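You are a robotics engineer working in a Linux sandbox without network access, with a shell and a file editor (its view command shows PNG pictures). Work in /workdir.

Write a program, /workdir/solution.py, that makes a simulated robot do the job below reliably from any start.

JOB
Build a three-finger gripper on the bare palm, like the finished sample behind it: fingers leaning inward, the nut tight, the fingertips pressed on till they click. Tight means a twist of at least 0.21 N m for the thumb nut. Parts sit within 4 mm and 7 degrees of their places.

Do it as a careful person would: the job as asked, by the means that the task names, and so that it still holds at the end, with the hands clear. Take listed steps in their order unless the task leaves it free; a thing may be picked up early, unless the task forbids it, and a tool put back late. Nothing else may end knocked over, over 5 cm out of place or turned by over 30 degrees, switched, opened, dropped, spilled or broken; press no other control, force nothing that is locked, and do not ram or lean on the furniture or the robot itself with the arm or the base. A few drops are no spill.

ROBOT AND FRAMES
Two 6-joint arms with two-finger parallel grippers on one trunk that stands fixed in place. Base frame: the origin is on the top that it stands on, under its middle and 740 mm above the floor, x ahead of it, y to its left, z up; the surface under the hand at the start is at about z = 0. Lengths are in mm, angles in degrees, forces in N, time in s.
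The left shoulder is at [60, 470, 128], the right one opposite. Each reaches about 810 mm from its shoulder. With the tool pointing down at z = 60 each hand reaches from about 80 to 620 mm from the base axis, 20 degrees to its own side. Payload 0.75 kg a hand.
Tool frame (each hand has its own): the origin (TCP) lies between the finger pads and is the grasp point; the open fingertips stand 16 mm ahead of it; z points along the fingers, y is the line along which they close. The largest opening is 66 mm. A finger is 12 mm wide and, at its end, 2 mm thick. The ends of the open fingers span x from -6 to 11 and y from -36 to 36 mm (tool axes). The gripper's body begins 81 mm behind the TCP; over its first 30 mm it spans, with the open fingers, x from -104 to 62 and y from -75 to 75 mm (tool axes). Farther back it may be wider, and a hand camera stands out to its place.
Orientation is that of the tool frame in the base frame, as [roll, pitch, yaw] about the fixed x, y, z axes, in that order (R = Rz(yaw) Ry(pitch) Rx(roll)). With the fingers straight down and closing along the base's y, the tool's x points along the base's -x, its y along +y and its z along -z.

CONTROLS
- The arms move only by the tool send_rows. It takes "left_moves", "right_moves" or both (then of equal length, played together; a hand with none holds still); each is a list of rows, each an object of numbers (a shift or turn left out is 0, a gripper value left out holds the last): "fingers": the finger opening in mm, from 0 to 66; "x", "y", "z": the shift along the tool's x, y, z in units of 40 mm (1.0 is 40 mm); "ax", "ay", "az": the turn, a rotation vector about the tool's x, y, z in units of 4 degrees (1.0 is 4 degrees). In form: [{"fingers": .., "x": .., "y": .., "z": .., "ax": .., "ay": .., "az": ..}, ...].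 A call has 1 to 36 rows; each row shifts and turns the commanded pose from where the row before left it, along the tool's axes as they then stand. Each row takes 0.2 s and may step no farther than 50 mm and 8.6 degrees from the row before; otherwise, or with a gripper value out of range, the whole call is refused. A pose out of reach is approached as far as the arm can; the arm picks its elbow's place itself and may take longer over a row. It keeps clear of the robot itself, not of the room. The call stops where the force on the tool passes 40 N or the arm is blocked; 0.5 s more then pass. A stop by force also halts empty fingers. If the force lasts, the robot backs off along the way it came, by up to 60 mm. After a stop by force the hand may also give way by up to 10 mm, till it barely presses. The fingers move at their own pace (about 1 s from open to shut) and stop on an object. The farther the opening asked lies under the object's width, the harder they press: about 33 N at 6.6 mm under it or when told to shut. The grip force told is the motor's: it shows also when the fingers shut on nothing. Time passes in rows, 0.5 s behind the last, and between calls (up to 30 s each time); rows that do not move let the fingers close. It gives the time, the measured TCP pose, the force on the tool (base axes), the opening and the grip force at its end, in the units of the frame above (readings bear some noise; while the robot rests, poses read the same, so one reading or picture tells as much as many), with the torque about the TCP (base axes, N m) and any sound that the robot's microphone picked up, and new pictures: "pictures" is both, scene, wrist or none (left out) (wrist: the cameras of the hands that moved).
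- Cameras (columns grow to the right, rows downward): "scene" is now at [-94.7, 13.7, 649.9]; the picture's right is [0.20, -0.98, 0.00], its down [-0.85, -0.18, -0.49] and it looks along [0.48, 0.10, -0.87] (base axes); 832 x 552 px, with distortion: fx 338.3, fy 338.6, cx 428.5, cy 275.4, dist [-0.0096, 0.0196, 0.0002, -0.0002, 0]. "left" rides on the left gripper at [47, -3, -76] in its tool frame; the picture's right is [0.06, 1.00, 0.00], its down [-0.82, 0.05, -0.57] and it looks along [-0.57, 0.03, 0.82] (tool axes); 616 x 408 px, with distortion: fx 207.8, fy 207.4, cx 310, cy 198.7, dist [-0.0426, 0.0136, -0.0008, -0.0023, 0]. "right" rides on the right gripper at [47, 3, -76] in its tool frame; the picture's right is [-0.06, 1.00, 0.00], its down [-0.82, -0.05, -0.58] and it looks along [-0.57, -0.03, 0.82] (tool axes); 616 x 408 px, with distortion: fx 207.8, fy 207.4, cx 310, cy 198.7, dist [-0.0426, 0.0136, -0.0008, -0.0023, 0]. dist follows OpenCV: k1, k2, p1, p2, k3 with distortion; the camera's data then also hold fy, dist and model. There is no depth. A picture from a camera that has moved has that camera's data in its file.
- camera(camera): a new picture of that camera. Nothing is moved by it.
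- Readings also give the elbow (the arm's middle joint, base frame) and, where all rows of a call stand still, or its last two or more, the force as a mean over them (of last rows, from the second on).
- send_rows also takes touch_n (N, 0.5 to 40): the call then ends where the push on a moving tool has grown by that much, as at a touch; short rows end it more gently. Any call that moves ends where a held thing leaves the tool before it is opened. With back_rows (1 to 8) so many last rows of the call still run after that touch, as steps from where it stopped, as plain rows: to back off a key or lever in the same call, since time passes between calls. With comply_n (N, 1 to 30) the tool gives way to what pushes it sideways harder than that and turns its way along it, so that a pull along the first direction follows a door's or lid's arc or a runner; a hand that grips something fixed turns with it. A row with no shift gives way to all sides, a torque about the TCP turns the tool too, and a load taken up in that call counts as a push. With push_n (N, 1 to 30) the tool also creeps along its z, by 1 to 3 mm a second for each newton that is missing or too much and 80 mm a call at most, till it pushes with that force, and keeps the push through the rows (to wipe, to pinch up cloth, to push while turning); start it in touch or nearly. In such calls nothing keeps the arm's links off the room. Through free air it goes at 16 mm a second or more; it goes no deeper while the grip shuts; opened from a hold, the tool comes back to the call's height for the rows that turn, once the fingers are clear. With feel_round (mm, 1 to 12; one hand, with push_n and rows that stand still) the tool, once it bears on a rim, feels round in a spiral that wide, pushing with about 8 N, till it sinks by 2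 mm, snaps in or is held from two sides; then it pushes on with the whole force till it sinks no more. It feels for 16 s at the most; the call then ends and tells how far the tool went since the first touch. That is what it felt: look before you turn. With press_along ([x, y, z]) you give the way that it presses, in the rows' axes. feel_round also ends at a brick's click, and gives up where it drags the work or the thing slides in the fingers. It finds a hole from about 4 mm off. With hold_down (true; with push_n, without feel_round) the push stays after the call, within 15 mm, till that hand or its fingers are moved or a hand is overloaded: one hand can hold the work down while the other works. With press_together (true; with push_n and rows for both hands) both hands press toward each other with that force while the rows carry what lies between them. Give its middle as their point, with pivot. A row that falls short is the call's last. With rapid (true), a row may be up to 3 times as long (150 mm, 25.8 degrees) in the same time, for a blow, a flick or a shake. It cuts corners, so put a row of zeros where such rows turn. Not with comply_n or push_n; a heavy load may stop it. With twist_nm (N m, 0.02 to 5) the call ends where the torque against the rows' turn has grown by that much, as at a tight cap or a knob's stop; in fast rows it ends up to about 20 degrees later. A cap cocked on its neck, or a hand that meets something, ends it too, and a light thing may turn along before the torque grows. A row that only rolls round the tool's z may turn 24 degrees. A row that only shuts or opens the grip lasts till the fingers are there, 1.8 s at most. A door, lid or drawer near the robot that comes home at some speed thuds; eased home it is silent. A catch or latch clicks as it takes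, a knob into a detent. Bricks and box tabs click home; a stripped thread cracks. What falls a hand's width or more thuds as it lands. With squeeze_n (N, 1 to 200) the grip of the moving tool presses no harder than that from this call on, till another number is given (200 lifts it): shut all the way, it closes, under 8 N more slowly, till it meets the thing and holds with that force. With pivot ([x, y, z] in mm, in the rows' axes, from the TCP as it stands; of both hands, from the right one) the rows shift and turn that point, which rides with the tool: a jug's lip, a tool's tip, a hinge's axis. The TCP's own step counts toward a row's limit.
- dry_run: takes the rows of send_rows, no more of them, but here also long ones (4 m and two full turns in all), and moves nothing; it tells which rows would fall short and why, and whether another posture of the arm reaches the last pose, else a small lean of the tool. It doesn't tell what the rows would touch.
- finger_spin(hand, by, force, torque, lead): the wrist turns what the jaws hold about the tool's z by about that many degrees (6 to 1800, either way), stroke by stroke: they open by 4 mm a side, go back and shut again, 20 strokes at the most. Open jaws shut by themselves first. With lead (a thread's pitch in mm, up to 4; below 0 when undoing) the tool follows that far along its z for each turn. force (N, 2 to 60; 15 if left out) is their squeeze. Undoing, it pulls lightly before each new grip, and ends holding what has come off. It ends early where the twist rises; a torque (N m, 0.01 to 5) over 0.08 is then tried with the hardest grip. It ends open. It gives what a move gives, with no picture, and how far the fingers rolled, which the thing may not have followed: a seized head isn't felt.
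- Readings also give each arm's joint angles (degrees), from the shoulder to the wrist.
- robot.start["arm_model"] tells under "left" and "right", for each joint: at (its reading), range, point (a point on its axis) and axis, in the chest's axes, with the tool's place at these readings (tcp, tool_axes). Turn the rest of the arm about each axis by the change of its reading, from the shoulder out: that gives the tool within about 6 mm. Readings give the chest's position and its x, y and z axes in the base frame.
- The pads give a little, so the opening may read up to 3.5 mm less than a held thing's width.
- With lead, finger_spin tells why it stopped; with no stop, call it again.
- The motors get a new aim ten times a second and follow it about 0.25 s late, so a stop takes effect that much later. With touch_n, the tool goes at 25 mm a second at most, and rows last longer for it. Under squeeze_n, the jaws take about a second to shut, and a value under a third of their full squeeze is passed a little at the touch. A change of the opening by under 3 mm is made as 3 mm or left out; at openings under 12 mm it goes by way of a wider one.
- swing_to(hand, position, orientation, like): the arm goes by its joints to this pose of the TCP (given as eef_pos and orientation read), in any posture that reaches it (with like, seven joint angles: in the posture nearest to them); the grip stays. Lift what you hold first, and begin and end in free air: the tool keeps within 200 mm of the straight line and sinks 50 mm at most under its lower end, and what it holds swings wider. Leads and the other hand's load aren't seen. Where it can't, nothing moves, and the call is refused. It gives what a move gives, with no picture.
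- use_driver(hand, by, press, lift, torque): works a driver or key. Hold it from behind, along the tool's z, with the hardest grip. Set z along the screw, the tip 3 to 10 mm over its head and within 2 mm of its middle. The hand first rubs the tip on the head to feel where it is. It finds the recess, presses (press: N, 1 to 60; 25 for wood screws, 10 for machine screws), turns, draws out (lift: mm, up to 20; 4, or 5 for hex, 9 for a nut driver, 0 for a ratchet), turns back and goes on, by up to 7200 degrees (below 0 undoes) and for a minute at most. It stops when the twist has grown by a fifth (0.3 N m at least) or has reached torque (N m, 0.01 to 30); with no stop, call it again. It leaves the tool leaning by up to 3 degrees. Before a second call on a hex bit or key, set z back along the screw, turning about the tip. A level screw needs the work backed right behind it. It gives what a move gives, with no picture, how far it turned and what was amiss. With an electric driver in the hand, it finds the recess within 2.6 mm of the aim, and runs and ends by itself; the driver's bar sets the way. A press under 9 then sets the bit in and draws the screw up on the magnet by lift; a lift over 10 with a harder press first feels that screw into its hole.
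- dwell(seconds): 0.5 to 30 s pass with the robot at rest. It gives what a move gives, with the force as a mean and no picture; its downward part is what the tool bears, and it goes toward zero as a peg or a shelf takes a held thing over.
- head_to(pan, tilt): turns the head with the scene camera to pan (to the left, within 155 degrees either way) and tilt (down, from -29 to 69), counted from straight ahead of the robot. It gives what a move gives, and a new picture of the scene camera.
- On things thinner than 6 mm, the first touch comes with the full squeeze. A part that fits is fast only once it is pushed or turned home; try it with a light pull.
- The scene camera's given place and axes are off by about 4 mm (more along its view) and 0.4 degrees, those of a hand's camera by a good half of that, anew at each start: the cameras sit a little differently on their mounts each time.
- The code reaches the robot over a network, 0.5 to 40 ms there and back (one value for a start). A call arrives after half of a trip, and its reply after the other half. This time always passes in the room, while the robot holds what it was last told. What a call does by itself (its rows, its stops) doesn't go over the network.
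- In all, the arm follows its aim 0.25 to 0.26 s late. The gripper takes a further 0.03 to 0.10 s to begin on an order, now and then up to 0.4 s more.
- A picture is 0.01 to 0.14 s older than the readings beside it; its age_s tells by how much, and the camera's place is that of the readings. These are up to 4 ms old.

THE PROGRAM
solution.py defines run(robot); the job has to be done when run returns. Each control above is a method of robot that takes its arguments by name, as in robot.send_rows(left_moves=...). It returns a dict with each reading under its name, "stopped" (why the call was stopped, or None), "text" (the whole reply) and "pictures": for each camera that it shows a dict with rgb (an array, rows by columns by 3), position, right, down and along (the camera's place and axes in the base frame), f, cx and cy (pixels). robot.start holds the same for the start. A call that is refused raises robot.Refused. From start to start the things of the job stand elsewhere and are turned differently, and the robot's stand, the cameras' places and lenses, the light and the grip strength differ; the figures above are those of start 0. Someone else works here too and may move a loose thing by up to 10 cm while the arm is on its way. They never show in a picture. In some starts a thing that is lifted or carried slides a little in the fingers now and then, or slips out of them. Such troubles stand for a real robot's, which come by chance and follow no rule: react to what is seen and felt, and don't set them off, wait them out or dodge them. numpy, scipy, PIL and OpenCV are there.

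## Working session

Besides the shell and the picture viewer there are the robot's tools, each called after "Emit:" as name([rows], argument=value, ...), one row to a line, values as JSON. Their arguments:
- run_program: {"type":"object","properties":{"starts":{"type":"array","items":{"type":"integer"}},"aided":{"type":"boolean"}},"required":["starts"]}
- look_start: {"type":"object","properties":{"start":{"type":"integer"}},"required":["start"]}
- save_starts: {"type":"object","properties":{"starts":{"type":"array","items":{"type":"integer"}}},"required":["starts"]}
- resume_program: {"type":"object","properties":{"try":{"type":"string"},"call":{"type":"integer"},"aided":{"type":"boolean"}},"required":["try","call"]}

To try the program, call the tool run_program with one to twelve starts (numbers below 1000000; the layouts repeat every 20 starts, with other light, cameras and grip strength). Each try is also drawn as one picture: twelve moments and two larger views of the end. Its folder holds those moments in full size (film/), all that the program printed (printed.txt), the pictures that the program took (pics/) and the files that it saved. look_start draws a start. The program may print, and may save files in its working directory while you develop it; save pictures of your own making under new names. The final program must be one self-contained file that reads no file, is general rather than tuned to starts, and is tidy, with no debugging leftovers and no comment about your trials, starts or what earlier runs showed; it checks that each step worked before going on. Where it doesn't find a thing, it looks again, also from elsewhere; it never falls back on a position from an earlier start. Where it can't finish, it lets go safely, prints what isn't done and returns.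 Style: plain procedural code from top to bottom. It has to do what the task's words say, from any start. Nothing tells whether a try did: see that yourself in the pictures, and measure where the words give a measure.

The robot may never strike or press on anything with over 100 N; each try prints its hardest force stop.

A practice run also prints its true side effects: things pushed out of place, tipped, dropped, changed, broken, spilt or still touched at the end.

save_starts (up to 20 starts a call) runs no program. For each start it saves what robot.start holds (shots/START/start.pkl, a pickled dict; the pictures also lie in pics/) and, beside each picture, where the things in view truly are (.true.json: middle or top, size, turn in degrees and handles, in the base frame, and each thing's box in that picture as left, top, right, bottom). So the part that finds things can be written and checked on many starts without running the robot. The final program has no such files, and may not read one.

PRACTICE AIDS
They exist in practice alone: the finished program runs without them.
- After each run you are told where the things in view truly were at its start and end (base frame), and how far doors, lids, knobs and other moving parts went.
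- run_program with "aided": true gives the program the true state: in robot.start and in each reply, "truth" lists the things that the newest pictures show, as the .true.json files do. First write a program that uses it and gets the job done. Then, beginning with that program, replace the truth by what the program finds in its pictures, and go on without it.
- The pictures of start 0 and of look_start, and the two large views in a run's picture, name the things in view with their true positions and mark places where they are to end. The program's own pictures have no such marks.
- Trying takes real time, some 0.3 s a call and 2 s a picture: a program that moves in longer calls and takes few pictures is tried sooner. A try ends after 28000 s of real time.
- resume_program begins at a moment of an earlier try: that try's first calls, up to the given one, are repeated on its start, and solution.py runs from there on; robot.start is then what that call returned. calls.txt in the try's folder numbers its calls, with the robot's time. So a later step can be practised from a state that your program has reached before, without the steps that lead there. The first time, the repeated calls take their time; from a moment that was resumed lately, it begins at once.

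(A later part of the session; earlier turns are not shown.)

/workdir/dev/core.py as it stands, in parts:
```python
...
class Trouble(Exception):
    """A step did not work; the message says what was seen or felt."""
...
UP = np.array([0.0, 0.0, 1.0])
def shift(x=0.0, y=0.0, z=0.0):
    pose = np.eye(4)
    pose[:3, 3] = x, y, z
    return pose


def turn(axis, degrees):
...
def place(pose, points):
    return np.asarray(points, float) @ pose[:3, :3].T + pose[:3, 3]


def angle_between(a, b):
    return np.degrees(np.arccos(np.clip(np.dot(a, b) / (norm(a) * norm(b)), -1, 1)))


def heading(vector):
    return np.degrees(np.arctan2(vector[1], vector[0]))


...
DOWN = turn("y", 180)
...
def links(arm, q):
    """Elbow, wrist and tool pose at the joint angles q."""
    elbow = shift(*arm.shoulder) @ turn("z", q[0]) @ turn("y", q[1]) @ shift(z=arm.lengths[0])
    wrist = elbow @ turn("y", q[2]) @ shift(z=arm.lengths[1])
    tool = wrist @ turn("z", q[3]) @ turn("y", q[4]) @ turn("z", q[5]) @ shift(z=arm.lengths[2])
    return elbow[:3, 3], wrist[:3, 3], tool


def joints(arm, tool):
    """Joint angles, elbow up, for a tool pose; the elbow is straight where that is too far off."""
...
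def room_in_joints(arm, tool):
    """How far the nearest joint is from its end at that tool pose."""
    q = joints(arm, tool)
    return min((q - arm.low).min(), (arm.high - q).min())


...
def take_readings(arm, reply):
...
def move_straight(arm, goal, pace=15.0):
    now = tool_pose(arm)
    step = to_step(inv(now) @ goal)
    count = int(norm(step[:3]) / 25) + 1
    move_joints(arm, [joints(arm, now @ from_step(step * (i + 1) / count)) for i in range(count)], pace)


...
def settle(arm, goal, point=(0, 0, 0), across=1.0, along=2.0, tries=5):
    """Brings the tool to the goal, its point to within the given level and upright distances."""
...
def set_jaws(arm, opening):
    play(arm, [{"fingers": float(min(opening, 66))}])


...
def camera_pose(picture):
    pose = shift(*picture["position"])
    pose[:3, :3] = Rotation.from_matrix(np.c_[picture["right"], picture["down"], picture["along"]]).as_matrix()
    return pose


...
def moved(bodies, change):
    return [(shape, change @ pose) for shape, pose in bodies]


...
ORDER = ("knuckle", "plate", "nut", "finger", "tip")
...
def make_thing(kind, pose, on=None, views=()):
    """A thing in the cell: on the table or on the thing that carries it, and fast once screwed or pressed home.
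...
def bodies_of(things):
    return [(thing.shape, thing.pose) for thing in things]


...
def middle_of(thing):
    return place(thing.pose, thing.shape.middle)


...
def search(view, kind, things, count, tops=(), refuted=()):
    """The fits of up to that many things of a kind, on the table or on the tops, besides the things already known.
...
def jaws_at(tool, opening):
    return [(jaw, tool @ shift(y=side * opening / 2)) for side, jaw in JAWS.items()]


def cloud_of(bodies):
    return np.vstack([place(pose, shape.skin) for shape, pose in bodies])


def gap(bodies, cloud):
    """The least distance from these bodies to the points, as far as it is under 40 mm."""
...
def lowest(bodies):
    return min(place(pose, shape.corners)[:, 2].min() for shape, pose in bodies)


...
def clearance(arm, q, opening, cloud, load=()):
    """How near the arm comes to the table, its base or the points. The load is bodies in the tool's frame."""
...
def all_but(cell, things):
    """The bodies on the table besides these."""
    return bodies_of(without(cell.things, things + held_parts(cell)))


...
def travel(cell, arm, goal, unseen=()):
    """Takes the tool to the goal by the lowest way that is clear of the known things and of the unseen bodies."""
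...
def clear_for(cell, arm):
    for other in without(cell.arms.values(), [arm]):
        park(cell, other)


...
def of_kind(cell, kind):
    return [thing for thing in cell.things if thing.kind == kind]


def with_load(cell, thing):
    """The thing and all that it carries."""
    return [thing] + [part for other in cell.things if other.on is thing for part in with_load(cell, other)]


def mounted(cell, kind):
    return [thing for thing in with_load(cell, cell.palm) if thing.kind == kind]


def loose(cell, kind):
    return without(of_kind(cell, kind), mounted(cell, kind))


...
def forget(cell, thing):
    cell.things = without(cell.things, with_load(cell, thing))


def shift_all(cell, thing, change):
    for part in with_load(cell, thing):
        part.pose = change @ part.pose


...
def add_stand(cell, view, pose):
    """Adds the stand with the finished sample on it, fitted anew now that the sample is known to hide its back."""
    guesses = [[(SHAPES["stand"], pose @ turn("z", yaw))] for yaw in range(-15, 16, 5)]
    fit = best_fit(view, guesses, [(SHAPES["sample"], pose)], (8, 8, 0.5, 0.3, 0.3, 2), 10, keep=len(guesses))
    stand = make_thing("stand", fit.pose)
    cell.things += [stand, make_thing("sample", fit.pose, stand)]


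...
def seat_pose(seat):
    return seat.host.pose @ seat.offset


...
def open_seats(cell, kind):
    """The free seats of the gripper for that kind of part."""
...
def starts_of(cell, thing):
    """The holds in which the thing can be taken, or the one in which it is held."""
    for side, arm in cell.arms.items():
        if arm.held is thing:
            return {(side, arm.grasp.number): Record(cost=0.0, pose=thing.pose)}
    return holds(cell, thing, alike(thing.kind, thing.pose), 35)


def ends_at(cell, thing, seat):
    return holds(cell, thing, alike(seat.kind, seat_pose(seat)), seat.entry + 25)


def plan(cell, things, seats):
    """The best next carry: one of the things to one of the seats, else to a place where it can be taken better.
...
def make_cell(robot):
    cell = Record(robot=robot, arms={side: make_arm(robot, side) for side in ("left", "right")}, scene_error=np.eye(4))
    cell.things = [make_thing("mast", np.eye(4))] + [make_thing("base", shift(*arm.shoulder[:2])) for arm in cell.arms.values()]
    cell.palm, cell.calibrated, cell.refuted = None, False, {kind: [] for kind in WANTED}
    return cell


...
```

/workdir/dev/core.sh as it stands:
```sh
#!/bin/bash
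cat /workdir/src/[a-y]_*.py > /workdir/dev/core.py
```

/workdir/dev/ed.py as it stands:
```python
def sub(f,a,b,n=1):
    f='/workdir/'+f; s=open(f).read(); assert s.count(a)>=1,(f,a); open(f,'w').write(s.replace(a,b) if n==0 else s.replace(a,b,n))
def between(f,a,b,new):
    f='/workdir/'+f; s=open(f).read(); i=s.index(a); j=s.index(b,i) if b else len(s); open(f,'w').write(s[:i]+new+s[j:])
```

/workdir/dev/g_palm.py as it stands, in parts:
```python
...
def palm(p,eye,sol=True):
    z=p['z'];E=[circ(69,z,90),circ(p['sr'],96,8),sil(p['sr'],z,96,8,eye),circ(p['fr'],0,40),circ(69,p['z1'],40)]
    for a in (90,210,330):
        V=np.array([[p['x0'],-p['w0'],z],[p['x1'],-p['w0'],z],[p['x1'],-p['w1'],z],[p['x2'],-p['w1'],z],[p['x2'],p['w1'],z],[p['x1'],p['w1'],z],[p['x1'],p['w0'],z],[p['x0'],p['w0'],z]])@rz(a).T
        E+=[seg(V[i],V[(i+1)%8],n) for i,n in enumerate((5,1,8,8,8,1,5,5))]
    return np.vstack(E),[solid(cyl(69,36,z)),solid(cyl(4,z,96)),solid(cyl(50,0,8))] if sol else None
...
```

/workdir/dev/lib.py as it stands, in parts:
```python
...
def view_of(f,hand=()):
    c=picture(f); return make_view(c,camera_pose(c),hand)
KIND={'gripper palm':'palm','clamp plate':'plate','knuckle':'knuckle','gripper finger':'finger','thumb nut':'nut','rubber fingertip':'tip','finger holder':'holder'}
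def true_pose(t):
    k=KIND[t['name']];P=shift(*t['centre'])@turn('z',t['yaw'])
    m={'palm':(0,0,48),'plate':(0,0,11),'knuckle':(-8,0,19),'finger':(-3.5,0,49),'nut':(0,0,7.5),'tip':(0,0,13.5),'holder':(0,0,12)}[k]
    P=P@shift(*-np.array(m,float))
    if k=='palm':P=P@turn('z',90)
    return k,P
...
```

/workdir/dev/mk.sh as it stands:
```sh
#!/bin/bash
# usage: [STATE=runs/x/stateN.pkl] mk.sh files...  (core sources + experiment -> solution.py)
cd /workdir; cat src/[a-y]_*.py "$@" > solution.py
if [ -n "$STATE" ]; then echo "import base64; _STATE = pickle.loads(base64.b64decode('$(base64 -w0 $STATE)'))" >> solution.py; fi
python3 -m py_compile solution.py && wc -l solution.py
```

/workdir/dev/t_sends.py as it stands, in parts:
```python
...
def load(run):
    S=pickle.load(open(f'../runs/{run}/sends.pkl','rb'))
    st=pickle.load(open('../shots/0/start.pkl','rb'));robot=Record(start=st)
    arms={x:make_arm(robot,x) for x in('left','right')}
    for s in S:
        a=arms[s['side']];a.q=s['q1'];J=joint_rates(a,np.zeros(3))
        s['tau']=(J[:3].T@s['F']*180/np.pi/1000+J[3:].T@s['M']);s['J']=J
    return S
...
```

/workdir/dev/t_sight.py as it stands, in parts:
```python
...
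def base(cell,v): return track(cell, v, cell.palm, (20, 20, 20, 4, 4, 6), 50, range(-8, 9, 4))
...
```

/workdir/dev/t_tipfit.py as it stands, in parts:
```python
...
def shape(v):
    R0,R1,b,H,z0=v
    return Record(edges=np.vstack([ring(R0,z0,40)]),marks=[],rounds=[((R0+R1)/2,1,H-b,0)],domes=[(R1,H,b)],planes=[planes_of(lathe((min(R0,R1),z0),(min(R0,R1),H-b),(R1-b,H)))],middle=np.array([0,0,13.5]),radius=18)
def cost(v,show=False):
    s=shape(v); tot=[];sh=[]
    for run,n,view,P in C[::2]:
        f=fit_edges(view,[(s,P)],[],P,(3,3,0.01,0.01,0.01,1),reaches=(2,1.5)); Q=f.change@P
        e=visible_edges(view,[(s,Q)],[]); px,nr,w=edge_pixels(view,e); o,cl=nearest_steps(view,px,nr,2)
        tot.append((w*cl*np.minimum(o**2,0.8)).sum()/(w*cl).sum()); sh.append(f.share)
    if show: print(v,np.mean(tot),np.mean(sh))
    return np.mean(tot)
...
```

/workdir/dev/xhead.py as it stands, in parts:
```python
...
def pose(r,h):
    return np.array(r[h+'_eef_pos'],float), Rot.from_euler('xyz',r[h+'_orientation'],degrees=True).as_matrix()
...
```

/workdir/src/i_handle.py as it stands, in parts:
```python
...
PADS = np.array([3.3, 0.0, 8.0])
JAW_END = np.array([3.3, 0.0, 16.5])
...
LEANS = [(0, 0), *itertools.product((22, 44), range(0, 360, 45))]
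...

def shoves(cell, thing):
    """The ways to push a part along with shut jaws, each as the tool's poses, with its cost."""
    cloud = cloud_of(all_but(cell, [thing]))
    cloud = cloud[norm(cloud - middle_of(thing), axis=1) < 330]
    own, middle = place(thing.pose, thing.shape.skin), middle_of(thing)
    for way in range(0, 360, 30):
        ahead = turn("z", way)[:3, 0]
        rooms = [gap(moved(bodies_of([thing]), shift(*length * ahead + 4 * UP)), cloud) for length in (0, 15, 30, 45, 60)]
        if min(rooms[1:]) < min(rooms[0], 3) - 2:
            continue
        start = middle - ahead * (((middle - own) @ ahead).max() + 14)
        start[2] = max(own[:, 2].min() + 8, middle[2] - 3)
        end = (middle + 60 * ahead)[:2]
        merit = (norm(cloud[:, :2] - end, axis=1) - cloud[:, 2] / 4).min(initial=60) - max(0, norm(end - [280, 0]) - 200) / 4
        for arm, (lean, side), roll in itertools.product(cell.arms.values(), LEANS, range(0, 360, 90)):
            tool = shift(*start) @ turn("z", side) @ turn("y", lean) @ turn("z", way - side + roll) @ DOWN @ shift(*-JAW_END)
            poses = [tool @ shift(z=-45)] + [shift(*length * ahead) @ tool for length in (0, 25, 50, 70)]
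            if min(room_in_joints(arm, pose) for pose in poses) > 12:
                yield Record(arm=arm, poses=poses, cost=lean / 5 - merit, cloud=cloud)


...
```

```bash
cd /workdir && cat src/g_look.py
```

```text
# ---------------------------------------------------------------- looking

def scene_view(cell, pan=0, tilt=64):
    picture = cell.robot.head_to(pan=pan, tilt=tilt)["pictures"]["scene"]
    hands = [body for arm in cell.arms.values() for body in [(HAND, tool_pose(arm))] + jaws_at(tool_pose(arm), arm.opening)]
    return make_view(picture, cell.scene_error @ camera_pose(picture), hands)


def wrist_view(arm, close=True):
    """A view from the hand's camera. Close by, in the hand's shadow, white looks like any grey."""
    picture = play(arm, [{}], pictures="wrist")["pictures"][arm.side]
    view = make_view(picture, tool_pose(arm) @ arm.mount, jaws_at(tool_pose(arm), arm.opening))
    if close:
        view.colours["white"] = view.colours["grey"]
    return view


def of_kind(cell, kind):
    return [thing for thing in cell.things if thing.kind == kind]


def with_load(cell, thing):
    """The thing and all that it carries."""
    return [thing] + [part for other in cell.things if other.on is thing for part in with_load(cell, other)]


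def mounted(cell, kind):
    return [thing for thing in with_load(cell, cell.palm) if thing.kind == kind]


def loose(cell, kind):
    return without(of_kind(cell, kind), mounted(cell, kind))


def missing(cell, kind):
    return WANTED[kind] - len(of_kind(cell, kind))


def forget(cell, thing):
    cell.things = without(cell.things, with_load(cell, thing))


def shift_all(cell, thing, change):
    for part in with_load(cell, thing):
        part.pose = change @ part.pose


def track(cell, view, thing, doubt, reach, yaws=(0,)):
    """Fits a thing and its load near where they were last seen. The reach is in mm."""
    group = with_load(cell, thing)
    pivot = shift(*middle_of(thing))
    guesses = [moved(bodies_of(group), pivot @ turn("z", yaw) @ inv(pivot)) for yaw in yaws]
    pixels = int(min(64, 2 + span(view, pivot, reach)))
    fit = best_fit(view, guesses, all_but(cell, group), doubt, pixels)
    fit.change = fit.pose @ inv(thing.pose)
    return fit


def tops_for(cell, kind):
    """Where a part of that kind may lie besides the table: only one whose turn has come can have fallen."""
    due = cell.palm and kind in ORDER and not any(open_seats(cell, earlier) for earlier in ORDER[:ORDER.index(kind)])
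    return [thing for thing in cell.things if thing.kind in TOPS and due]


def add_stand(cell, view, pose):
    """Adds the stand with the finished sample on it, fitted anew now that the sample is known to hide its back."""
    guesses = [[(SHAPES["stand"], pose @ turn("z", yaw))] for yaw in range(-15, 16, 5)]
    fit = best_fit(view, guesses, [(SHAPES["sample"], pose)], (8, 8, 0.5, 0.3, 0.3, 2), 10, keep=len(guesses))
    stand = make_thing("stand", fit.pose)
    cell.things += [stand, make_thing("sample", fit.pose, stand)]


def find_missing(cell, view, kinds):
    """Adds what shows of the missing things of these kinds. The gripper's open seats are left to a look from near by."""
    for kind in kinds:
        for holder in of_kind(cell, "holder") if kind == "finger" and missing(cell, kind) else ():
            standing = fingers_in(view, holder, without(cell.things, with_load(cell, holder)[1:]))
            new = [finger for finger in standing if times_refuted(cell.refuted[kind], finger.pose, finger.shape) < 2
                   and all(norm((finger.pose - other.pose)[:3, 3]) > 15 for other in of_kind(cell, kind))]
            cell.things += new[:missing(cell, kind)]
        count, tops = missing(cell, kind), tops_for(cell, kind)
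        seated = [make_thing(kind, seat_pose(seat)) for seat in open_seats(cell, kind)] if tops else []
        for fit in search(view, kind, cell.things + seated, count, tops, cell.refuted[kind]) if count else ():
            if kind == "stand":
                add_stand(cell, view, fit.pose)
            else:
                cell.things.append(make_thing(kind, fit.pose, views=[view]))


def survey(cell):
    """Finds from the scene camera what has moved or is not yet known.

    After every second false find of a kind, the search for it is left to the hands' cameras.
    """
    kinds = [kind for kind, spots in cell.refuted.items() if len(spots) % 2 or not spots]
    for arm in cell.arms.values():
        park(cell, arm)
    for pan, tilt in ((0, 64), (35, 60), (-35, 60)):
        view = scene_view(cell, pan, tilt)
        if pan == 0:
            review(cell, view)
        find_missing(cell, view, kinds)
        if not any(missing(cell, kind) for kind in kinds):
            break
    if not of_kind(cell, "palm"):
        raise Trouble("the palm is not in sight")
    cell.palm = of_kind(cell, "palm")[0]


def follow_palm(cell, view):
    """Says whether the scene camera shows the palm elsewhere than it was; if so, it is taken to be there."""
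    before = cell.palm.pose
    for reach in (130, 20):
        fit = track(cell, view, cell.palm, (reach, reach, 0.2, 0.1, 0.1, 12), reach, range(-50, 51, 10))
        shift_all(cell, cell.palm, fit.change)
    step = to_step(inv(before) @ fit.pose)
    has_moved = fit.share > 0.3 and (norm(step[:2]) > 6 or abs(step[5]) > 6)
    if not has_moved:
        shift_all(cell, cell.palm, before @ inv(fit.pose))
    return has_moved


def review(cell, view):
    """Follows the palm, and forgets the loose things that no longer show where they were."""
    if cell.palm:
        follow_palm(cell, view)
    for thing in without(cell.things, held_parts(cell)):
        if thing.on is None and thing.kind in WANTED and thing.kind not in ("palm", "stand"):
            fit = track(cell, view, thing, (5, 5, 0.5, 0.3, 0.3, 3), 12)
            if fit.cover < 0.75 * FILL[thing.kind] or fit.share < 0.35 or not on_table(thing):
                forget(cell, thing)


def look_around(cell):
    """Looks with the hands' cameras for parts that are hidden from the scene camera."""
    for arm in cell.arms.values():
        for x, share in ((300, 0.2), (420, 0.45), (140, 0.4), (300, 0.8)):
            if not arm.held and any(missing(cell, kind) for kind in ORDER):
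                spot = np.array([x, share * arm.shoulder[1], 270])
                travel(cell, arm, shift(*spot) @ turn("z", heading(spot - arm.shoulder)) @ turn("y", -15) @ DOWN)
                find_missing(cell, wrist_view(arm, close=False), WANTED)
        park(cell, arm)


# ---------------------------------------------------------------- calibration

# How the hand leans outward and sideways, and rolls, for its sights of the palm.
SIGHTS = [(10, 0, 0), (-10, 0, -90), (40, 20, 0), (40, -20, 30), (0, 0, 110)]


def calibrate_mount(arm, view):
    """How the camera sits on the hand, from where the jaws show; and the share of their edges that agrees."""
    nominal = view.pose @ inv(arm.mount) @ arm.nominal_mount
    jaws = [(Record(**{**vars(jaw), "planes": []}), pose) for jaw, pose in view.hand]
    bare = Record(**{**vars(view), "hand": [], "pose": nominal, "back": inv(nominal)})
    fits = [fit_edges(bare, jaws, [], nominal, (2, 2, 2, 0.25, 0.25, 0.25), np.r_[start, 0, 0, 0], (7, 5, 3, 2, 1.5, 1.5))
            for start in itertools.product((0, -3, 3), (0, -3, 3), (-2, 2))]
    fit = max(fits, key=lambda fit: fit.share)
    return to_step(inv(nominal) @ inv(fit.change) @ nominal), fit.share


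def viewpoint(cell, arm, spot, outward, sideways, roll, unseen=()):
    """A pose from which the hand's camera sees the spot and its surroundings, leaning and rolled about as asked, or None."""
    cloud = cloud_of([*all_but(cell, []), *unseen])
    for lean in range(outward, 61, 8):
        for distance in (105, 140, 180, 220):
            pose = (shift(*spot) @ turn("z", heading(spot - arm.shoulder)) @ turn("y", -lean) @ turn("x", sideways)
                    @ turn("z", roll) @ DOWN @ shift(-25, 0, -distance))
            if room_in_joints(arm, pose) > 12 and clearance(arm, joints(arm, pose), 66, cloud) > 35:
                return pose
    return None


def solve_biases(cell, sights, seen_from_scene):
    """Sets the joints' offsets and the palm's pose that agree best with all its sights. Returns the worst misfit."""
    def misfits(values):
        palm = seen_from_scene @ shift(*values[12:14]) @ turn("z", values[14])
        biases = dict(zip(cell.arms, (values[:6], values[6:12])))
        each = [to_step(inv(palm) @ links(arm, q + biases[arm.side])[2] @ arm.mount @ seen) for arm, q, seen in sights]
        return np.r_[(np.array(each) / [0.7, 0.7, 0.7, 0.25, 0.25, 0.25]).ravel(), values[:12] / 2.5, values[12:] / [7, 7, 3]]

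    solution = least_squares(misfits, np.zeros(15))
    for arm, bias in zip(cell.arms.values(), (solution.x[:6], solution.x[6:12])):
        arm.bias = bias
    cell.palm.pose = seen_from_scene @ shift(*solution.x[12:14]) @ turn("z", solution.x[14])
    return abs(solution.fun[:-15]).max()


def sight_palm(cell, view):
    """The palm's pose in the frame of a camera whose own place is known only roughly."""
    rough = track(cell, view, cell.palm, (20, 20, 20, 4, 4, 6), 50, range(-8, 9, 4))
    top, best = shift(*place(rough.pose, PALM_TOP * UP)), rough
    for yaw, reach in itertools.product((0, -15, 15, -30, 30), (12, 24)):
        if best.share < 0.85:
            fit = fit_edges(view, [(cell.palm.shape, rough.pose)], all_but(cell, [cell.palm]), top, (20, 20, 20, 5, 5, 20),
                            [0, 0, 0, 0, 0, yaw], np.geomspace(reach, 1.5, 10))
            fit.pose = fit.change @ rough.pose
            best = fit if fit.share > best.share + 0.03 else best
    if best.share < 0.45:
        raise Trouble("the palm is not where it was seen")
    return view.back @ min(alike("palm", best.pose), key=lambda pose: angle_between(pose[:3, 0], cell.palm.pose[:3, 0]))


def calibrate(cell, failures):
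    """The joints' readings are some degrees off. Each hand looks at the palm from several sides to learn by how much.

    Where that keeps failing, each of the sides is left out in turn.
    """
    seen_from_scene, sights = levelled(cell.palm.pose), []
    ways = SIGHTS if failures < 2 else np.roll(SIGHTS, -failures, axis=0)[1:]
    for arm in cell.arms.values():
        mounts = []
        set_jaws(arm, 66)
        for outward, sideways, roll in ways:
            goal = viewpoint(cell, arm, place(cell.palm.pose, PALM_TOP * UP), outward, sideways, roll)
            if goal is None:
                continue
            travel(cell, arm, goal)
            view = wrist_view(arm)
            mounts.append(calibrate_mount(arm, view))
            best = max(share for _, share in mounts)
            arm.mount = arm.nominal_mount @ from_step(np.median([step for step, share in mounts if share > best - 0.08], axis=0))
            sights.append((arm, arm.q, sight_palm(cell, view)))
            if solve_biases(cell, sights, seen_from_scene) > 7:
                raise Trouble("the sights of the palm disagree")
        park(cell, arm)
    seen_from_hands, cell.palm.pose = cell.palm.pose, seen_from_scene
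    if follow_palm(cell, scene_view(cell)):
        raise Trouble("the palm has been moved")
    cell.palm.pose = seen_from_hands
    error = shift(*(seen_from_hands - seen_from_scene)[:3, 3])
    cell.scene_error = error @ cell.scene_error
    for thing in cell.things:
        if thing.kind not in ("palm", "mast", "base"):
            thing.pose = error @ thing.pose
    cell.calibrated = True
```

```bash
cd /workdir && dev/core.sh && cd dev && export OMP_NUM_THREADS=1 OPENBLAS_NUM_THREADS=1 && cat > t_plan.py <<'EOF'
from lib import *
def offline_cell(s):
    st=pickle.load(open(f'../shots/{s}/start.pkl','rb'));robot=Record(start=st)
    cell=make_cell(robot)
    for a in cell.arms.values(): a.q=joints(a,shift(300,a.shoulder[1],280)@DOWN)
    v=view_of(f'../shots/{s}/pics/000_scene.png')
    for f in search(v,'stand',cell.things,1): add_stand(cell,v,f.pose)
    true=json.load(open(f'../shots/{s}/pics/000_scene.true.json'))['things']
    for t in true:
        if t['name'] in KIND:
            k,p=true_pose(t)
            if t['tilt']>45: p=search(v,'finger',cell.things+[make_thing('finger',true_pose(x)[1]) for x in true if x['name']=='gripper finger' and x['tilt']<45],1)[0].pose
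            cell.things.append(make_thing(k,p))
    for f in of_kind(cell,'finger'):
        if f.pose[2,2]>.9: f.on=of_kind(cell,'holder')[0]
    cell.palm=of_kind(cell,'palm')[0]
    return cell
EOF
cat > t_far.py <<'EOF'
from t_plan import *
cell=offline_cell(10)
print([(t.kind,t.pose[:2,3].round()) for t in cell.things])
ks=loose(cell,'knuckle'); k=min(ks,key=lambda t:t.pose[1,3])
c=plan(cell,ks,open_seats(cell,'knuckle')); arm=cell.arms[c.side]
print(c.side,c.start[:3,3],c.end[:3,3],c.cost)
t0=c.start@c.grasp.pose; t1=c.end@c.grasp.pose
q0=joints(arm,shift(z=35)@t0); q1=joints(arm,shift(z=50)@t1)
print(q0,q1)
for t in np.linspace(0,1,11): print(links(arm,q0+t*(q1-q0))[2][:3,3])
print([r[:3,2].round(2) for r in k.shape.rests], arm.low, arm.high, arm.lengths)
for x in (560,600,640,685):
  for ri,rest in enumerate(k.shape.rests):
    row=[]
    for yaw in range(0,360,30):
        k.pose=shift(x,-133)@turn('z',yaw)@rest
        row.append(len(starts_of(cell,k)))
    print(x,ri,row)
EOF
time python t_far.py; cat ../runs/041_start270/calls.txt | sed -n 56,64p; nproc
```

```text
[('mast', array([0., 0.])), ('base', array([ 60., 470.])), ('base', array([  60., -470.])), ('palm', array([279., -46.])), ('plate', array([229., 285.])), ('knuckle', array([ 405., -179.])), ('finger', array([ 347., -295.])), ('knuckle', array([444.,  51.])), ('finger', array([ 348., -349.])), ('knuckle', array([290., 128.])), ('finger', array([ 348., -404.])), ('nut', array([452., 240.])), ('tip', array([ 206., -264.])), ('tip', array([ 147., -322.])), ('tip', array([ 269., -314.])), ('holder', array([ 348., -350.]))]
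right [ 405.11 -179.08    0.  ] [232.15 -33.45  46.  ] 0.5711757001453449
[39.81 34.69 76.52  0.   68.78 47.81] [68.5  35.18 63.66 -0.   81.16 -6.5 ]
[ 408.38 -179.54   71.  ]
[ 395.23 -160.76   76.92]
[ 380.98 -142.67   82.89]
[ 365.67 -125.33   88.9 ]
[ 349.34 -108.82   94.96]
[332.04 -93.19 101.05]
[313.83 -78.5  107.18]
[294.76 -64.81 113.34]
[274.88 -52.18 119.53]
[254.28 -40.65 125.76]
[233.01 -30.26 132.  ]
[array([0., 0., 1.]), array([1., 0., 0.]), array([1., 0., 0.]), array([1., 0., 0.]), array([ 0.85,  0.  , -0.52]), array([ 0.,  0., -1.])] [-175.    -92.75   12.   -175.     12.   -175.  ] [175.    81.25 166.71 175.   126.03 175.  ] (np.float64(305.85705811702303), np.float64(299.9806660436635), np.float64(199.80693181168664))
560 0 [26, 4, 24, 28, 4, 28, 28, 4, 28, 28, 4, 24]
560 1 [4, 2, 4, 2, 0, 8, 10, 4, 10, 10, 0, 4]
560 2 [4, 2, 4, 4, 0, 10, 10, 4, 10, 10, 0, 0]
560 3 [10, 4, 10, 10, 0, 10, 10, 4, 10, 10, 0, 9]
560 4 [13, 4, 13, 13, 0, 10, 10, 4, 10, 10, 0, 9]
560 5 [5, 2, 5, 5, 0, 5, 5, 2, 5, 5, 0, 5]
600 0 [16, 2, 16, 16, 2, 18, 22, 4, 20, 20, 2, 16]
600 1 [0, 0, 0, 0, 0, 2, 8, 4, 10, 6, 0, 0]
600 2 [0, 0, 0, 0, 0, 6, 10, 4, 8, 2, 0, 0]
600 3 [6, 2, 6, 2, 0, 2, 8, 4, 10, 6, 0, 2]
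600 4 [9, 2, 9, 5, 0, 4, 10, 4, 10, 6, 0, 5]
600 5 [4, 2, 5, 3, 0, 1, 3, 1, 3, 2, 0, 1]
640 0 [7, 4, 8, 8, 4, 10, 10, 4, 10, 10, 4, 8]
640 1 [0, 0, 0, 0, 0, 0, 6, 2, 6, 0, 0, 0]
640 2 [0, 0, 0, 0, 0, 0, 6, 2, 6, 0, 0, 0]
640 3 [4, 4, 4, 0, 0, 0, 6, 2, 6, 0, 0, 0]
640 4 [5, 4, 5, 0, 0, 0, 6, 2, 6, 0, 0, 0]
640 5 [3, 1, 3, 0, 0, 0, 2, 2, 2, 0, 0, 0]
685 0 [5, 2, 2, 6, 2, 6, 6, 2, 6, 6, 2, 3]
685 1 [0, 0, 0, 0, 0, 0, 2, 2, 2, 0, 0, 0]
685 2 [0, 0, 0, 0, 0, 0, 2, 2, 2, 0, 0, 0]
685 3 [0, 2, 0, 0, 0, 0, 2, 2, 2, 0, 0, 0]
685 4 [1, 2, 1, 0, 0, 0, 2, 2, 2, 0, 0, 0]
685 5 [1, 1, 1, 0, 0, 0, 1, 1, 0, 0, 0, 0]
56 151.2 s send_rows
57 152.0 s send_rows
58 152.8 s send_rows
59 153.5 s send_rows
60 154.2 s send_rows
61 154.9 s send_rows
62 156.1 s send_rows
63 157.8 s send_rows
64 158.5 s send_rows
1
real	0m21.983s
user	0m16.392s
sys	0m0.180s
```

```bash
cd /workdir/dev && export OMP_NUM_THREADS=1 OPENBLAS_NUM_THREADS=1 && cat > t_rand.py <<'EOF'
from t_plan import *
import copy
seed=int(sys.argv[1]); rng=np.random.default_rng(seed); base={}
def clear(cell,t,m=12):
    g=with_load(cell,t); return gap(bodies_of(g),cloud_of(all_but(cell,g)))>m
for it in range(int(sys.argv[2])):
    s=int(rng.integers(20))
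    if s not in base:
        c=offline_cell(s); base[s]=(c,[(t,t.pose,t.on) for t in c.things])
    cell,saved=base[s]
    for t,p,on in saved: t.pose,t.on=p,on
    for t in cell.things:
        if t.on is None and t.kind in ('palm','holder','plate','nut','knuckle','tip'):
            p0=t.pose
            for k in range(50):
                r=(100 if t.kind=='palm' or rng.random()<.3 else 40)*rng.random()**.5; a=rng.random()*6.283
                yaw=rng.normal()*15 if t.kind=='holder' else rng.random()*360
                new=shift(r*np.cos(a),r*np.sin(a))@p0@turn('z',yaw)
                shift_all(cell,t,new@inv(t.pose))
                if clear(cell,t): break
            else: shift_all(cell,t,p0@inv(t.pose))
    out=[];t0=time.time()
    for kind in ORDER:
        n=0
        while open_seats(cell,kind) and loose(cell,kind):
            n+=1
            if n>8: out.append('!!LOOP'); break
            things=[t for t in loose(cell,kind) if kind=='finger' and not t.on] or loose(cell,kind)
            c=plan(cell,things,open_seats(cell,kind))
            if c.cost==np.inf:
                out.append('!!%s %s starts %s ends %s'%(kind,[t.pose[:2,3].round() for t in things],[len(starts_of(cell,t)) for t in things],[len(ends_at(cell,things[0],x)) for x in open_seats(cell,kind)]));
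                things[0].pose=seat_pose(open_seats(cell,kind)[0]); things[0].on=open_seats(cell,kind)[0].host; continue
            hop=any(c.thing is f for f in mounted(cell,kind))
            c.thing.pose=c.end;c.thing.on=c.seat.host if c.seat else None
            out.append('%s%s%s:%.0f'%(kind[0],c.side[0].upper(),('^' if hop else '') if c.seat else '~',c.cost))
    print(s,cell.palm.pose[:2,3].round(),round(heading(cell.palm.pose[:2,0])),of_kind(cell,'holder')[0].pose[:2,3].round(),'%.0fs'%(time.time()-t0),' '.join(out),flush=True)
EOF
timeout 420 python t_rand.py 1 60
```

```text
9 [322. -49.] -50 [ 284. -356.] 42s kL:2 kL:3 kL:5 pR:0 nL:3 fR:1 fR:1 fR:2 tR:1 tR:1 tR:3
10 [188. -51.] -131 [ 319. -336.] 37s kR:1 kL:1 kR:6 pL:1 nL:2 fR:1 fR:1 fR:1 tR:1 tR:1 tR:1
6 [210. -18.] 109 [ 251. -265.] 84s kR:0 kL:1 kR:5 pL:0 nL:1 fR:15 fR:1 fR:2 tR:1 tR:1 tR:3
12 [ 334. -154.] 101 [ 348. -375.] 53s kR:1 kR:3 kL~:4 kR:1 pR:1 nL~:7 nR:1 fR:1 fR:1 fR:1 tR:1 tR:1 tR:1
3 [260.  31.] 163 [ 394. -255.] 43s kL:0 kL:1 kR:2 pL:1 nL:1 fR:1 fR:3 fR:6 tL:2 tR:2 tR:3
14 [281.  67.] 59 [ 315. -221.] 66s kL:0 kL:1 kL:1 pL:0 nL:1 fR:3 fR:8 fL^:7 fR:3 tL:2 tL:2 tL:5
2 [ 290. -151.] -34 [488. -99.] 55s kR:2 kL:8 kL~:4 kR:0 pL:8 nR:6 fR:1 fR:2 fR:6 tR:1 tR:1 tR:3
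```

```bash
cd /workdir && grep head_to runs/041_start270/calls.txt | head -8; head -3 runs/041_start270/calls.txt; PYTHONPATH=dev python - <<'EOF'
from ed import sub
f='src/i_handle.py'
s=open(f).read()
i=s.index('def shoves(cell, thing):')
new='''def pinches(cell, thing):
    """Poses from each arm's side in which the wide open jaws have a part between them, however it lies."""
    own, middle = place(thing.pose, thing.shape.skin), middle_of(thing)
    for arm, lean, aside, roll in itertools.product(cell.arms.values(), (25, 35, 45, 52), (0, -20, 20), (0, 180)):
        tool = turn("z", heading(middle - arm.shoulder) + aside) @ turn("y", -lean) @ turn("z", roll) @ DOWN
        across = (own - middle) @ tool[:3, 1]
        tool = shift(*middle + tool[:3, 1] * (across.max() + across.min()) / 2) @ tool @ shift(*-PADS)
        tool = shift(z=max(0, 6 - lowest(jaws_at(tool, 66)))) @ tool
        yield Record(arm=arm, tool=tool, opening=66, cost=lean / 10 + np.ptp(across) / 5 - 15)


def pushes(cell, thing, way):
    """Poses in which the shut jaws stand behind a part that is to go that way."""
    own, middle, ahead = place(thing.pose, thing.shape.skin), middle_of(thing), turn("z", way)[:3, 0]
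    start = middle - ahead * (((middle - own) @ ahead).max() + 14)
    start[2] = max(own[:, 2].min() + 8, middle[2] - 3)
    for arm, (lean, side), roll in itertools.product(cell.arms.values(), LEANS, range(0, 360, 90)):
        tool = shift(*start) @ turn("z", side) @ turn("y", lean) @ turn("z", way - side + roll) @ DOWN @ shift(*-JAW_END)
        yield Record(arm=arm, tool=tool, opening=0, cost=lean / 5)


def shoves(cell, thing, cloud):
    """The ways to move a part along the table, pinched or pushed, each as the tool's poses, with its cost."""
    for way in range(0, 360, 30):
        ahead = turn("z", way)[:3, 0]
        rooms = [gap(moved(bodies_of([thing]), shift(*length * ahead + 4 * UP)), cloud) for length in (0, 15, 30, 45, 60)]
        if min(rooms[1:]) < min(rooms[0], 3) - 2:
            continue
        end = (middle_of(thing) + 60 * ahead)[:2]
        merit = (norm(cloud[:, :2] - end, axis=1) - cloud[:, 2] / 4).min(initial=60) - max(0, norm(end - [280, 0]) - 200) / 4
        for each in [*pinches(cell, thing), *pushes(cell, thing, way)]:
            slope = ahead + 0.08 * UP * bool(each.opening)
            poses = [each.tool @ shift(z=-45)] + [shift(*length * slope) @ each.tool for length in (0, 25, 50, 70)]
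            if min(room_in_joints(each.arm, pose) for pose in poses) > (6 if each.opening else 12):
                yield Record(arm=each.arm, opening=each.opening, poses=poses, cost=each.cost - merit)


def shove(cell, thing):
    """Moves a part that no grasp can take toward free room."""
    cloud, own = cloud_of(all_but(cell, [thing])), place(thing.pose, thing.shape.skin)
    cloud = cloud[norm(cloud - middle_of(thing), axis=1) < 330]
    for way in sorted(shoves(cell, thing, cloud), key=lambda way: way.cost):
        arm = way.arm
        if (all(clearance(arm, joints(arm, pose), way.opening, cloud) > 3 for pose in way.poses)
                and all(clearance(arm, joints(arm, pose), way.opening, own) > 2 for pose in way.poses[:2])):
            clear_for(cell, arm)
            set_jaws(arm, way.opening)
            travel(cell, arm, way.poses[0])
            forget(cell, thing)
            settle(arm, way.poses[1], JAW_END, across=3, tries=2)
            if way.opening:
                set_jaws(arm, 0)
            move_straight(arm, way.poses[-1], 8)
            if way.opening:
                set_jaws(arm, way.opening)
            move_straight(arm, way.poses[-1] @ shift(z=-45), 8)
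            raise Trouble(f"the {thing.kind} had to be moved clear")
    raise Trouble(f"no grasp brings the {thing.kind} to its place")
'''
open(f,'w').write(s[:i]+new)
EOF
dev/core.sh; cd dev; export OMP_NUM_THREADS=1 OPENBLAS_NUM_THREADS=1; cat > t_far.py <<'EOF'
from t_plan import *
cell=offline_cell(10)
ks=loose(cell,'knuckle'); k=min(ks,key=lambda t:t.pose[1,3])
def first(cell,thing):
    cloud, own = cloud_of(all_but(cell, [thing])), place(thing.pose, thing.shape.skin)
    cloud = cloud[norm(cloud - middle_of(thing), axis=1) < 330]
    for way in sorted(shoves(cell, thing, cloud), key=lambda way: way.cost):
        arm = way.arm
        if (all(clearance(arm, joints(arm, pose), way.opening, cloud) > 3 for pose in way.poses)
                and all(clearance(arm, joints(arm, pose), way.opening, own) > 2 for pose in way.poses[:2])):
            return '%s%d lean%.0f dir%.0f own%.0f'%(arm.side[0],way.opening,angle_between(way.poses[1][:3,2],-UP),heading((way.poses[-1]-way.poses[1])[:2,3]),clearance(arm, joints(arm, way.poses[1]), way.opening, own))
for x in (640,685,720):
  for ri,rest in list(enumerate(k.shape.rests))[1:4:2]:
    row=[];t0=time.time()
    for yaw in range(0,180,45):
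        k.pose=shift(x,-133)@turn('z',yaw)@rest
        row.append(first(cell,k))
    print(x,ri,row,'%.0f'%(time.time()-t0))
EOF
python t_far.py
```

```text
6 8.1 s head_to
31 97.7 s head_to
47 125.2 s head_to
121 253.1 s head_to
144 316.1 s head_to
168 383.4 s head_to
190 443.2 s head_to
207 490.6 s head_to
1 0.8 s send_rows
2 2.5 s send_rows
3 3.2 s send_rows
640 1 ['r66 lean25 dir150 own6', 'r66 lean25 dir150 own6', 'r66 lean25 dir150 own6', 'r66 lean25 dir150 own6'] 8
640 3 ['r66 lean25 dir150 own10', 'r66 lean25 dir150 own10', 'r66 lean25 dir150 own10', 'r66 lean25 dir150 own10'] 5
685 1 ['r66 lean45 dir150 own6', 'r66 lean35 dir150 own6', 'r66 lean35 dir150 own6', 'r66 lean45 dir150 own6'] 5
685 3 ['r66 lean45 dir150 own10', 'r66 lean45 dir150 own10', 'r66 lean35 dir150 own10', 'r66 lean35 dir150 own10'] 5
720 1 [None, 'r66 lean52 dir150 own6', None, None] 6
720 3 [None, None, None, None] 6
```

```bash
cd /workdir && python - <<'EOF'
import pickle,base64
st=pickle.load(open('shots/10/start.pkl','rb'))
b=base64.b64encode(pickle.dumps({k:st[k] for k in st if k!='pictures'})).decode()
open('dev/x_resume.py','w').write('''
import base64
_ST = pickle.loads(base64.b64decode('%s'))
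_make_arm = make_arm
def make_arm(robot, side):
    real = robot.start
    if "arm_model" not in real:
        reply = robot.send_rows(**{side + "_moves": [{}]}, pictures="wrist")
        robot.start = {**_ST, "pictures": {side: dict(position=[0, 0, 0], right=[1, 0, 0], down=[0, 1, 0], along=[0, 0, 1])}}
        arm = _make_arm(robot, side); robot.start = real
        take_readings(arm, reply); arm.aim = arm.read
        arm.mount = arm.nominal_mount = inv(arm.read) @ camera_pose(reply["pictures"][side])
        return arm
    robot.start = {**real, **robot.send_rows(**{side + "_moves": [{}]}, pictures="wrist")}
    arm = _make_arm(robot, side); robot.start = real
    return arm
''' % b)
EOF
dev/mk.sh dev/x_trace.py dev/x_resume.py
```

```text
2333 solution.py
```

Emit:
resume_program(try="041_start270", call=47)

```text
start 270: the program ran to its end; ended at 1071 s after 560 calls; force stops 0; side effects: none; picture: runs/042_start270/film.png
truly, at the start (base frame, mm): gripper palm middle [279.0, -46.0, 48.0], turned -45.0 degrees; clamp plate middle [229.0, 285.0, 11.0], turned 29.0 degrees; knuckle middle [404.0, -186.0, 19.0], turned 82.0 degrees; gripper finger middle [347.0, -291.0, 55.0], turned -89.0 degrees; knuckle middle [445.0, 59.0, 19.0], turned -100.0 degrees; gripper finger middle [348.0, -346.0, 55.0], turned -89.0 degrees; knuckle middle [283.0, 124.0, 19.0], turned 26.0 degrees; gripper finger middle [348.0, -401.0, 55.0], turned -89.0 degrees; thumb nut middle [452.0, 240.0, 8.0], turned 39.0 degrees; rubber fingertip middle [206.0, -264.0, 14.0], turned 174.0 degrees; rubber fingertip middle [147.0, -322.0, 14.0], turned -43.0 degrees; rubber fingertip middle [269.0, -314.0, 14.0], turned -151.0 degrees; calculator middle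 [640.0, 440.0, 10.0], turned -91.0 degrees; finger holder middle [348.0, -350.0, 12.0], turned -89.0 degrees
truly, at the end (base frame, mm): gripper palm middle [280.0, -49.0, 48.0], turned -48.0 degrees; clamp plate middle [279.0, -49.0, 69.0], turned -36.0 degrees; knuckle middle [288.0, -88.0, 65.0], turned -79.0 degrees; gripper finger middle [289.0, -92.0, 115.0], turned -79.0 degrees; knuckle middle [242.0, -36.0, 65.0], turned 162.0 degrees; gripper finger middle [237.0, -34.0, 115.0], turned 162.0 degrees; knuckle middle [310.0, -23.0, 65.0], turned 42.0 degrees; gripper finger middle [314.0, -20.0, 115.0], turned 42.0 degrees; thumb nut middle [280.0, -49.0, 87.0], turned -26.0 degrees; rubber fingertip middle [307.0, -25.0, 168.0], turned 96.0 degrees; rubber fingertip middle [287.0, -84.0, 168.0], turned -76.0 degrees; rubber fingertip middle [245.0, -37.0, 168.0], turned -108.0 degrees; finger holder middle [347.0, -350.0, 12.0], turned -89.0 degrees
Trouble: the knuckle had to be moved clear
Trouble: the knuckle had to be moved clear
Trouble: the knuckle had to be moved clear
The gripper is built.
```

```bash
cd /workdir && grep -n -i "shove\|trouble\|survey\|first\|plan \|examine\|>>" runs/042_start270/out.txt | head -50 | cut -c1-260; ls runs/042_start270/pics | grep png | tr '\n' ' ' | cut -c1-1200
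```

```text
2:  5 survey stand 609 69 1/0; sample* 609 69 1/0; palm 269 -48 45/0; plate 215 280 0/0; knuckle 279 125 27/0; knuckle 432 50 -100/0; knuckle 690 -233 40/90; nut 436 237 0/0; holder 342 -352 91/0; finger* 343 -407 -89/0; finger* 342 -352 -89/0; finger* 342 -29
34: 30 examine
36: 33  first knuckle share 0.80 [ 692. -218.   12.] tilt 90
37: 33 plan knuckle left pitch 15 w 24.2 cost 2.9 from [296.19 129.14  -0.2 ] to [320.54  -9.2   46.  ] seat tilt 0>0 1.8s real 191s
39: 37  first knuckle share 0.88 [288. 128.  19.] tilt 0
46: 47  grip share 0.83 amt 99 change [-0.49  0.46  0.23] vs plan [-1.55  0.06 -1.73 -0.11 -0.61 -0.08] open 23.5
49: 49   grip share 0.72 amt 76 change [1.24 3.68 0.1 ] vs plan [-0.31 -0.02  1.96 -0.15 -0.51 -0.35] open 23.4
53: 54   grip share 0.85 amt 89 change [-0.35  0.71  0.28] vs plan [-0.65  0.03  2.67 -0.05 -0.23 -0.26] open 23.4
65: 64 plan knuckle left pitch -15 w 24.2 cost 5.94 from [449.67  54.75  -0.2 ] to [239.53 -31.14  46.2 ] seat tilt 0>0 0.6s real 239s
67: 67  first knuckle share 0.89 [452.  64.  19.] tilt 0
74: 77  grip share 0.78 amt 88 change [-1.16 -0.64  1.25] vs plan [-2.8   0.32 -2.99  0.38  1.29 -0.72] open 23.5
77: 80   grip share 0.86 amt 95 change [ 0.06 -0.02 -0.54] vs plan [-2.71  0.23 -3.03  0.51  0.75 -0.  ] open 23.5
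81: 85   grip share 0.75 amt 85 change [ 0.07 -0.09  0.13] vs plan [-2.65  0.21 -3.12  0.5   0.87 -0.09] open 23.5
94: 94 TROUBLE in plan : nothing
95: 94 shove
98:104  TROUBLE in shove : the knuckle had to be moved clear
100:109 survey stand 627 73 1/0; sample* 627 73 1/0; palm 287 -43 45/0; plate 233 285 0/0; knuckle* 320 -9 45/0; knuckle* 240 -31 165/0; nut 454 242 0/0; holder 359 -348 91/0; finger* 361 -403 -89/0; finger* 360 -348 -89/0; finger* 359 -293 -89/0; tip 159 -322
112:118 examine
114:121  first knuckle share 0.96 [ 628. -187.   12.] tilt 90
115:121 TROUBLE in plan : nothing
116:121 shove
118:129  TROUBLE in shove : the knuckle had to be moved clear
120:134 survey stand 627 73 1/0; sample* 627 73 1/0; palm 286 -44 45/0; plate 233 285 0/0; knuckle* 320 -10 45/0; knuckle* 239 -32 165/0; nut 454 242 0/0; holder 359 -348 91/0; finger* 361 -403 -89/0; finger* 360 -348 -89/0; finger* 359 -293 -89/0; tip 159 -32
132:143 examine
134:146  first knuckle share 0.95 [ 567. -155.   12.] tilt 90
135:146 TROUBLE in plan : nothing
136:146 shove
138:154  TROUBLE in shove : the knuckle had to be moved clear
140:159 survey stand 627 73 1/0; sample* 627 73 1/0; palm 286 -44 45/1; plate 233 285 0/0; knuckle* 320 -10 45/1; knuckle* 239 -32 165/1; nut 454 242 0/0; holder 359 -348 91/0; finger* 361 -403 -89/0; finger* 360 -348 -89/0; finger* 359 -293 -89/0; tip 159 -32
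152:168 examine
154:171  first knuckle share 0.96 [ 506. -123.   12.] tilt 90
155:171 plan knuckle right pitch -60 w 24.2 cost 16.27 from [ 525.15 -131.02   11.85] to [299.25 -91.2   45.15] seat tilt 90>0 1.9s real 465s
157:174  first knuckle share 0.84 [ 506. -124.   13.] tilt 91
162:182  grip share 0.78 amt 64 change [-0.43  1.08 -0.19] vs plan [-1.82 -0.07 -0.69  0.08 -0.43 -0.26] open 23.2
165:185   grip share 0.99 amt 79 change [-0.27  0.18 -0.03] vs plan [-2.09 -0.11 -0.51  0.13 -0.46  0.05] open 23.2
169:190   grip share 0.97 amt 75 change [-0.14  0.25  0.01] vs plan [-2.23 -0.19 -0.26  0.1  -0.44  0.31] open 23.2
179:198 plan plate left pitch 15 w 23.8 cost 4.57 from [232.82 284.9   -0.05] to [285.78 -43.74  58.05] seat tilt 0>1 3.5s real 519s
181:203  first plate share 0.74 [231. 288.  11.] tilt 0
186:211  grip share 0.68 amt 67 change [ 0.73 -0.86  1.79] vs plan [ 0.26  0.08 -1.43  0.04  1.94 -0.01] open 22.4
189:213   grip share 0.65 amt 65 change [ 0.16  1.59 -0.74] vs plan [ 0.44 -0.01  0.16 -0.42  1.2   0.12] open 22.4
193:218   grip share 0.66 amt 66 change [-0.01  0.12 -0.25] vs plan [ 0.43  0.15  0.28 -0.14  0.95  0.04] open 22.4
206:229 plan nut left pitch 15 w 29.6 cost 3.98 from [453.76 241.81  -0.  ] to [287.39 -43.08  80.62] seat tilt 0>0 1.8s real 565s
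208:232  first nut share 0.68 [455. 246.   7.] tilt 0
215:242  grip share 0.83 amt 52 change [-2.46  0.35  1.69] vs plan [-3.03  0.21  0.16  0.14  1.6  -0.04] open 28.6
218:244   grip share 0.61 amt 38 change [ 0.2   0.41 -1.44] vs plan [-2.83  0.15  0.49  0.19  0.16 -0.05] open 28.6
222:249   grip share 0.63 amt 40 change [-0.19  0.45 -0.7 ] vs plan [-3.02  0.2   0.91  0.24 -0.54 -0.07] open 28.6
315:373 plan finger right pitch 0 w 18.0 cost 0.85 from [ 358.97 -292.73    5.51] to [297.29 -94.57  65.43] seat tilt 0>0 3.0s real 760s
318:376  first finger share 0.81 [ 358. -289.   54.] tilt 0
323:384  grip share 0.70 amt 66 change [-0.48 -0.96 -0.04] vs plan [-0.73 -0.28 -1.47 -0.78 -0.1   0.07] open 16.9
326:386   grip share 0.70 amt 66 change [ 0.21 -0.32 -0.25] vs plan [-0.52 -0.28 -1.79 -0.8  -0.35 -0.01] open 16.9
065_scene.png 066_left.png 067_right.png 070_scene.png 074_left.png 076_left.png 079_left.png 081_left.png 084_left.png 089_right.png 091_right.png 094_right.png 096_right.png 099_right.png 101_scene.png 104_right.png 109_left.png 111_left.png 120_left.png 122_left.png 127_left.png 138_left.png 142_left.png 144_left.png 152_left.png 156_left.png 161_left.png 170_left.png 187_scene.png 190_right.png 192_right.png 196_right.png 200_right.png 214_scene.png 217_right.png 219_right.png 223_right.png 227_right.png 241_scene.png 244_right.png 246_right.png 249_right.png 254_right.png 257_right.png 259_right.png 265_right.png 269_right.png 274_right.png 282_right.png 288_left.png 290_left.png 296_left.png 298_left.png 303_left.png 315_left.png 318_left.png 320_left.png 328_left.png 330_left.png 335_left.png 343_left.png 347_right.png 385_right.png 421_right.png 464_right.png 467_right.png 469_right.png 476_right.png 478_right.png 483_right.png 494_right.png 497_right.png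 499_right.png 505_right.png 510_right.png 515_right.png 525_right.png 528_right.png 530_right.png 538_right.png 540_right.png 545_right.png 555_right.png 558_right.png 560_right.png 566_right.png 568_right.png 574_right.pn
```

```bash
cd /workdir && dev/mk.sh && awk 'length>130' solution.py | wc -l; cp solution.py dev/keep/final_043.py; cp -r src dev/keep/src_run043
```

```text
2179 solution.py
0
```

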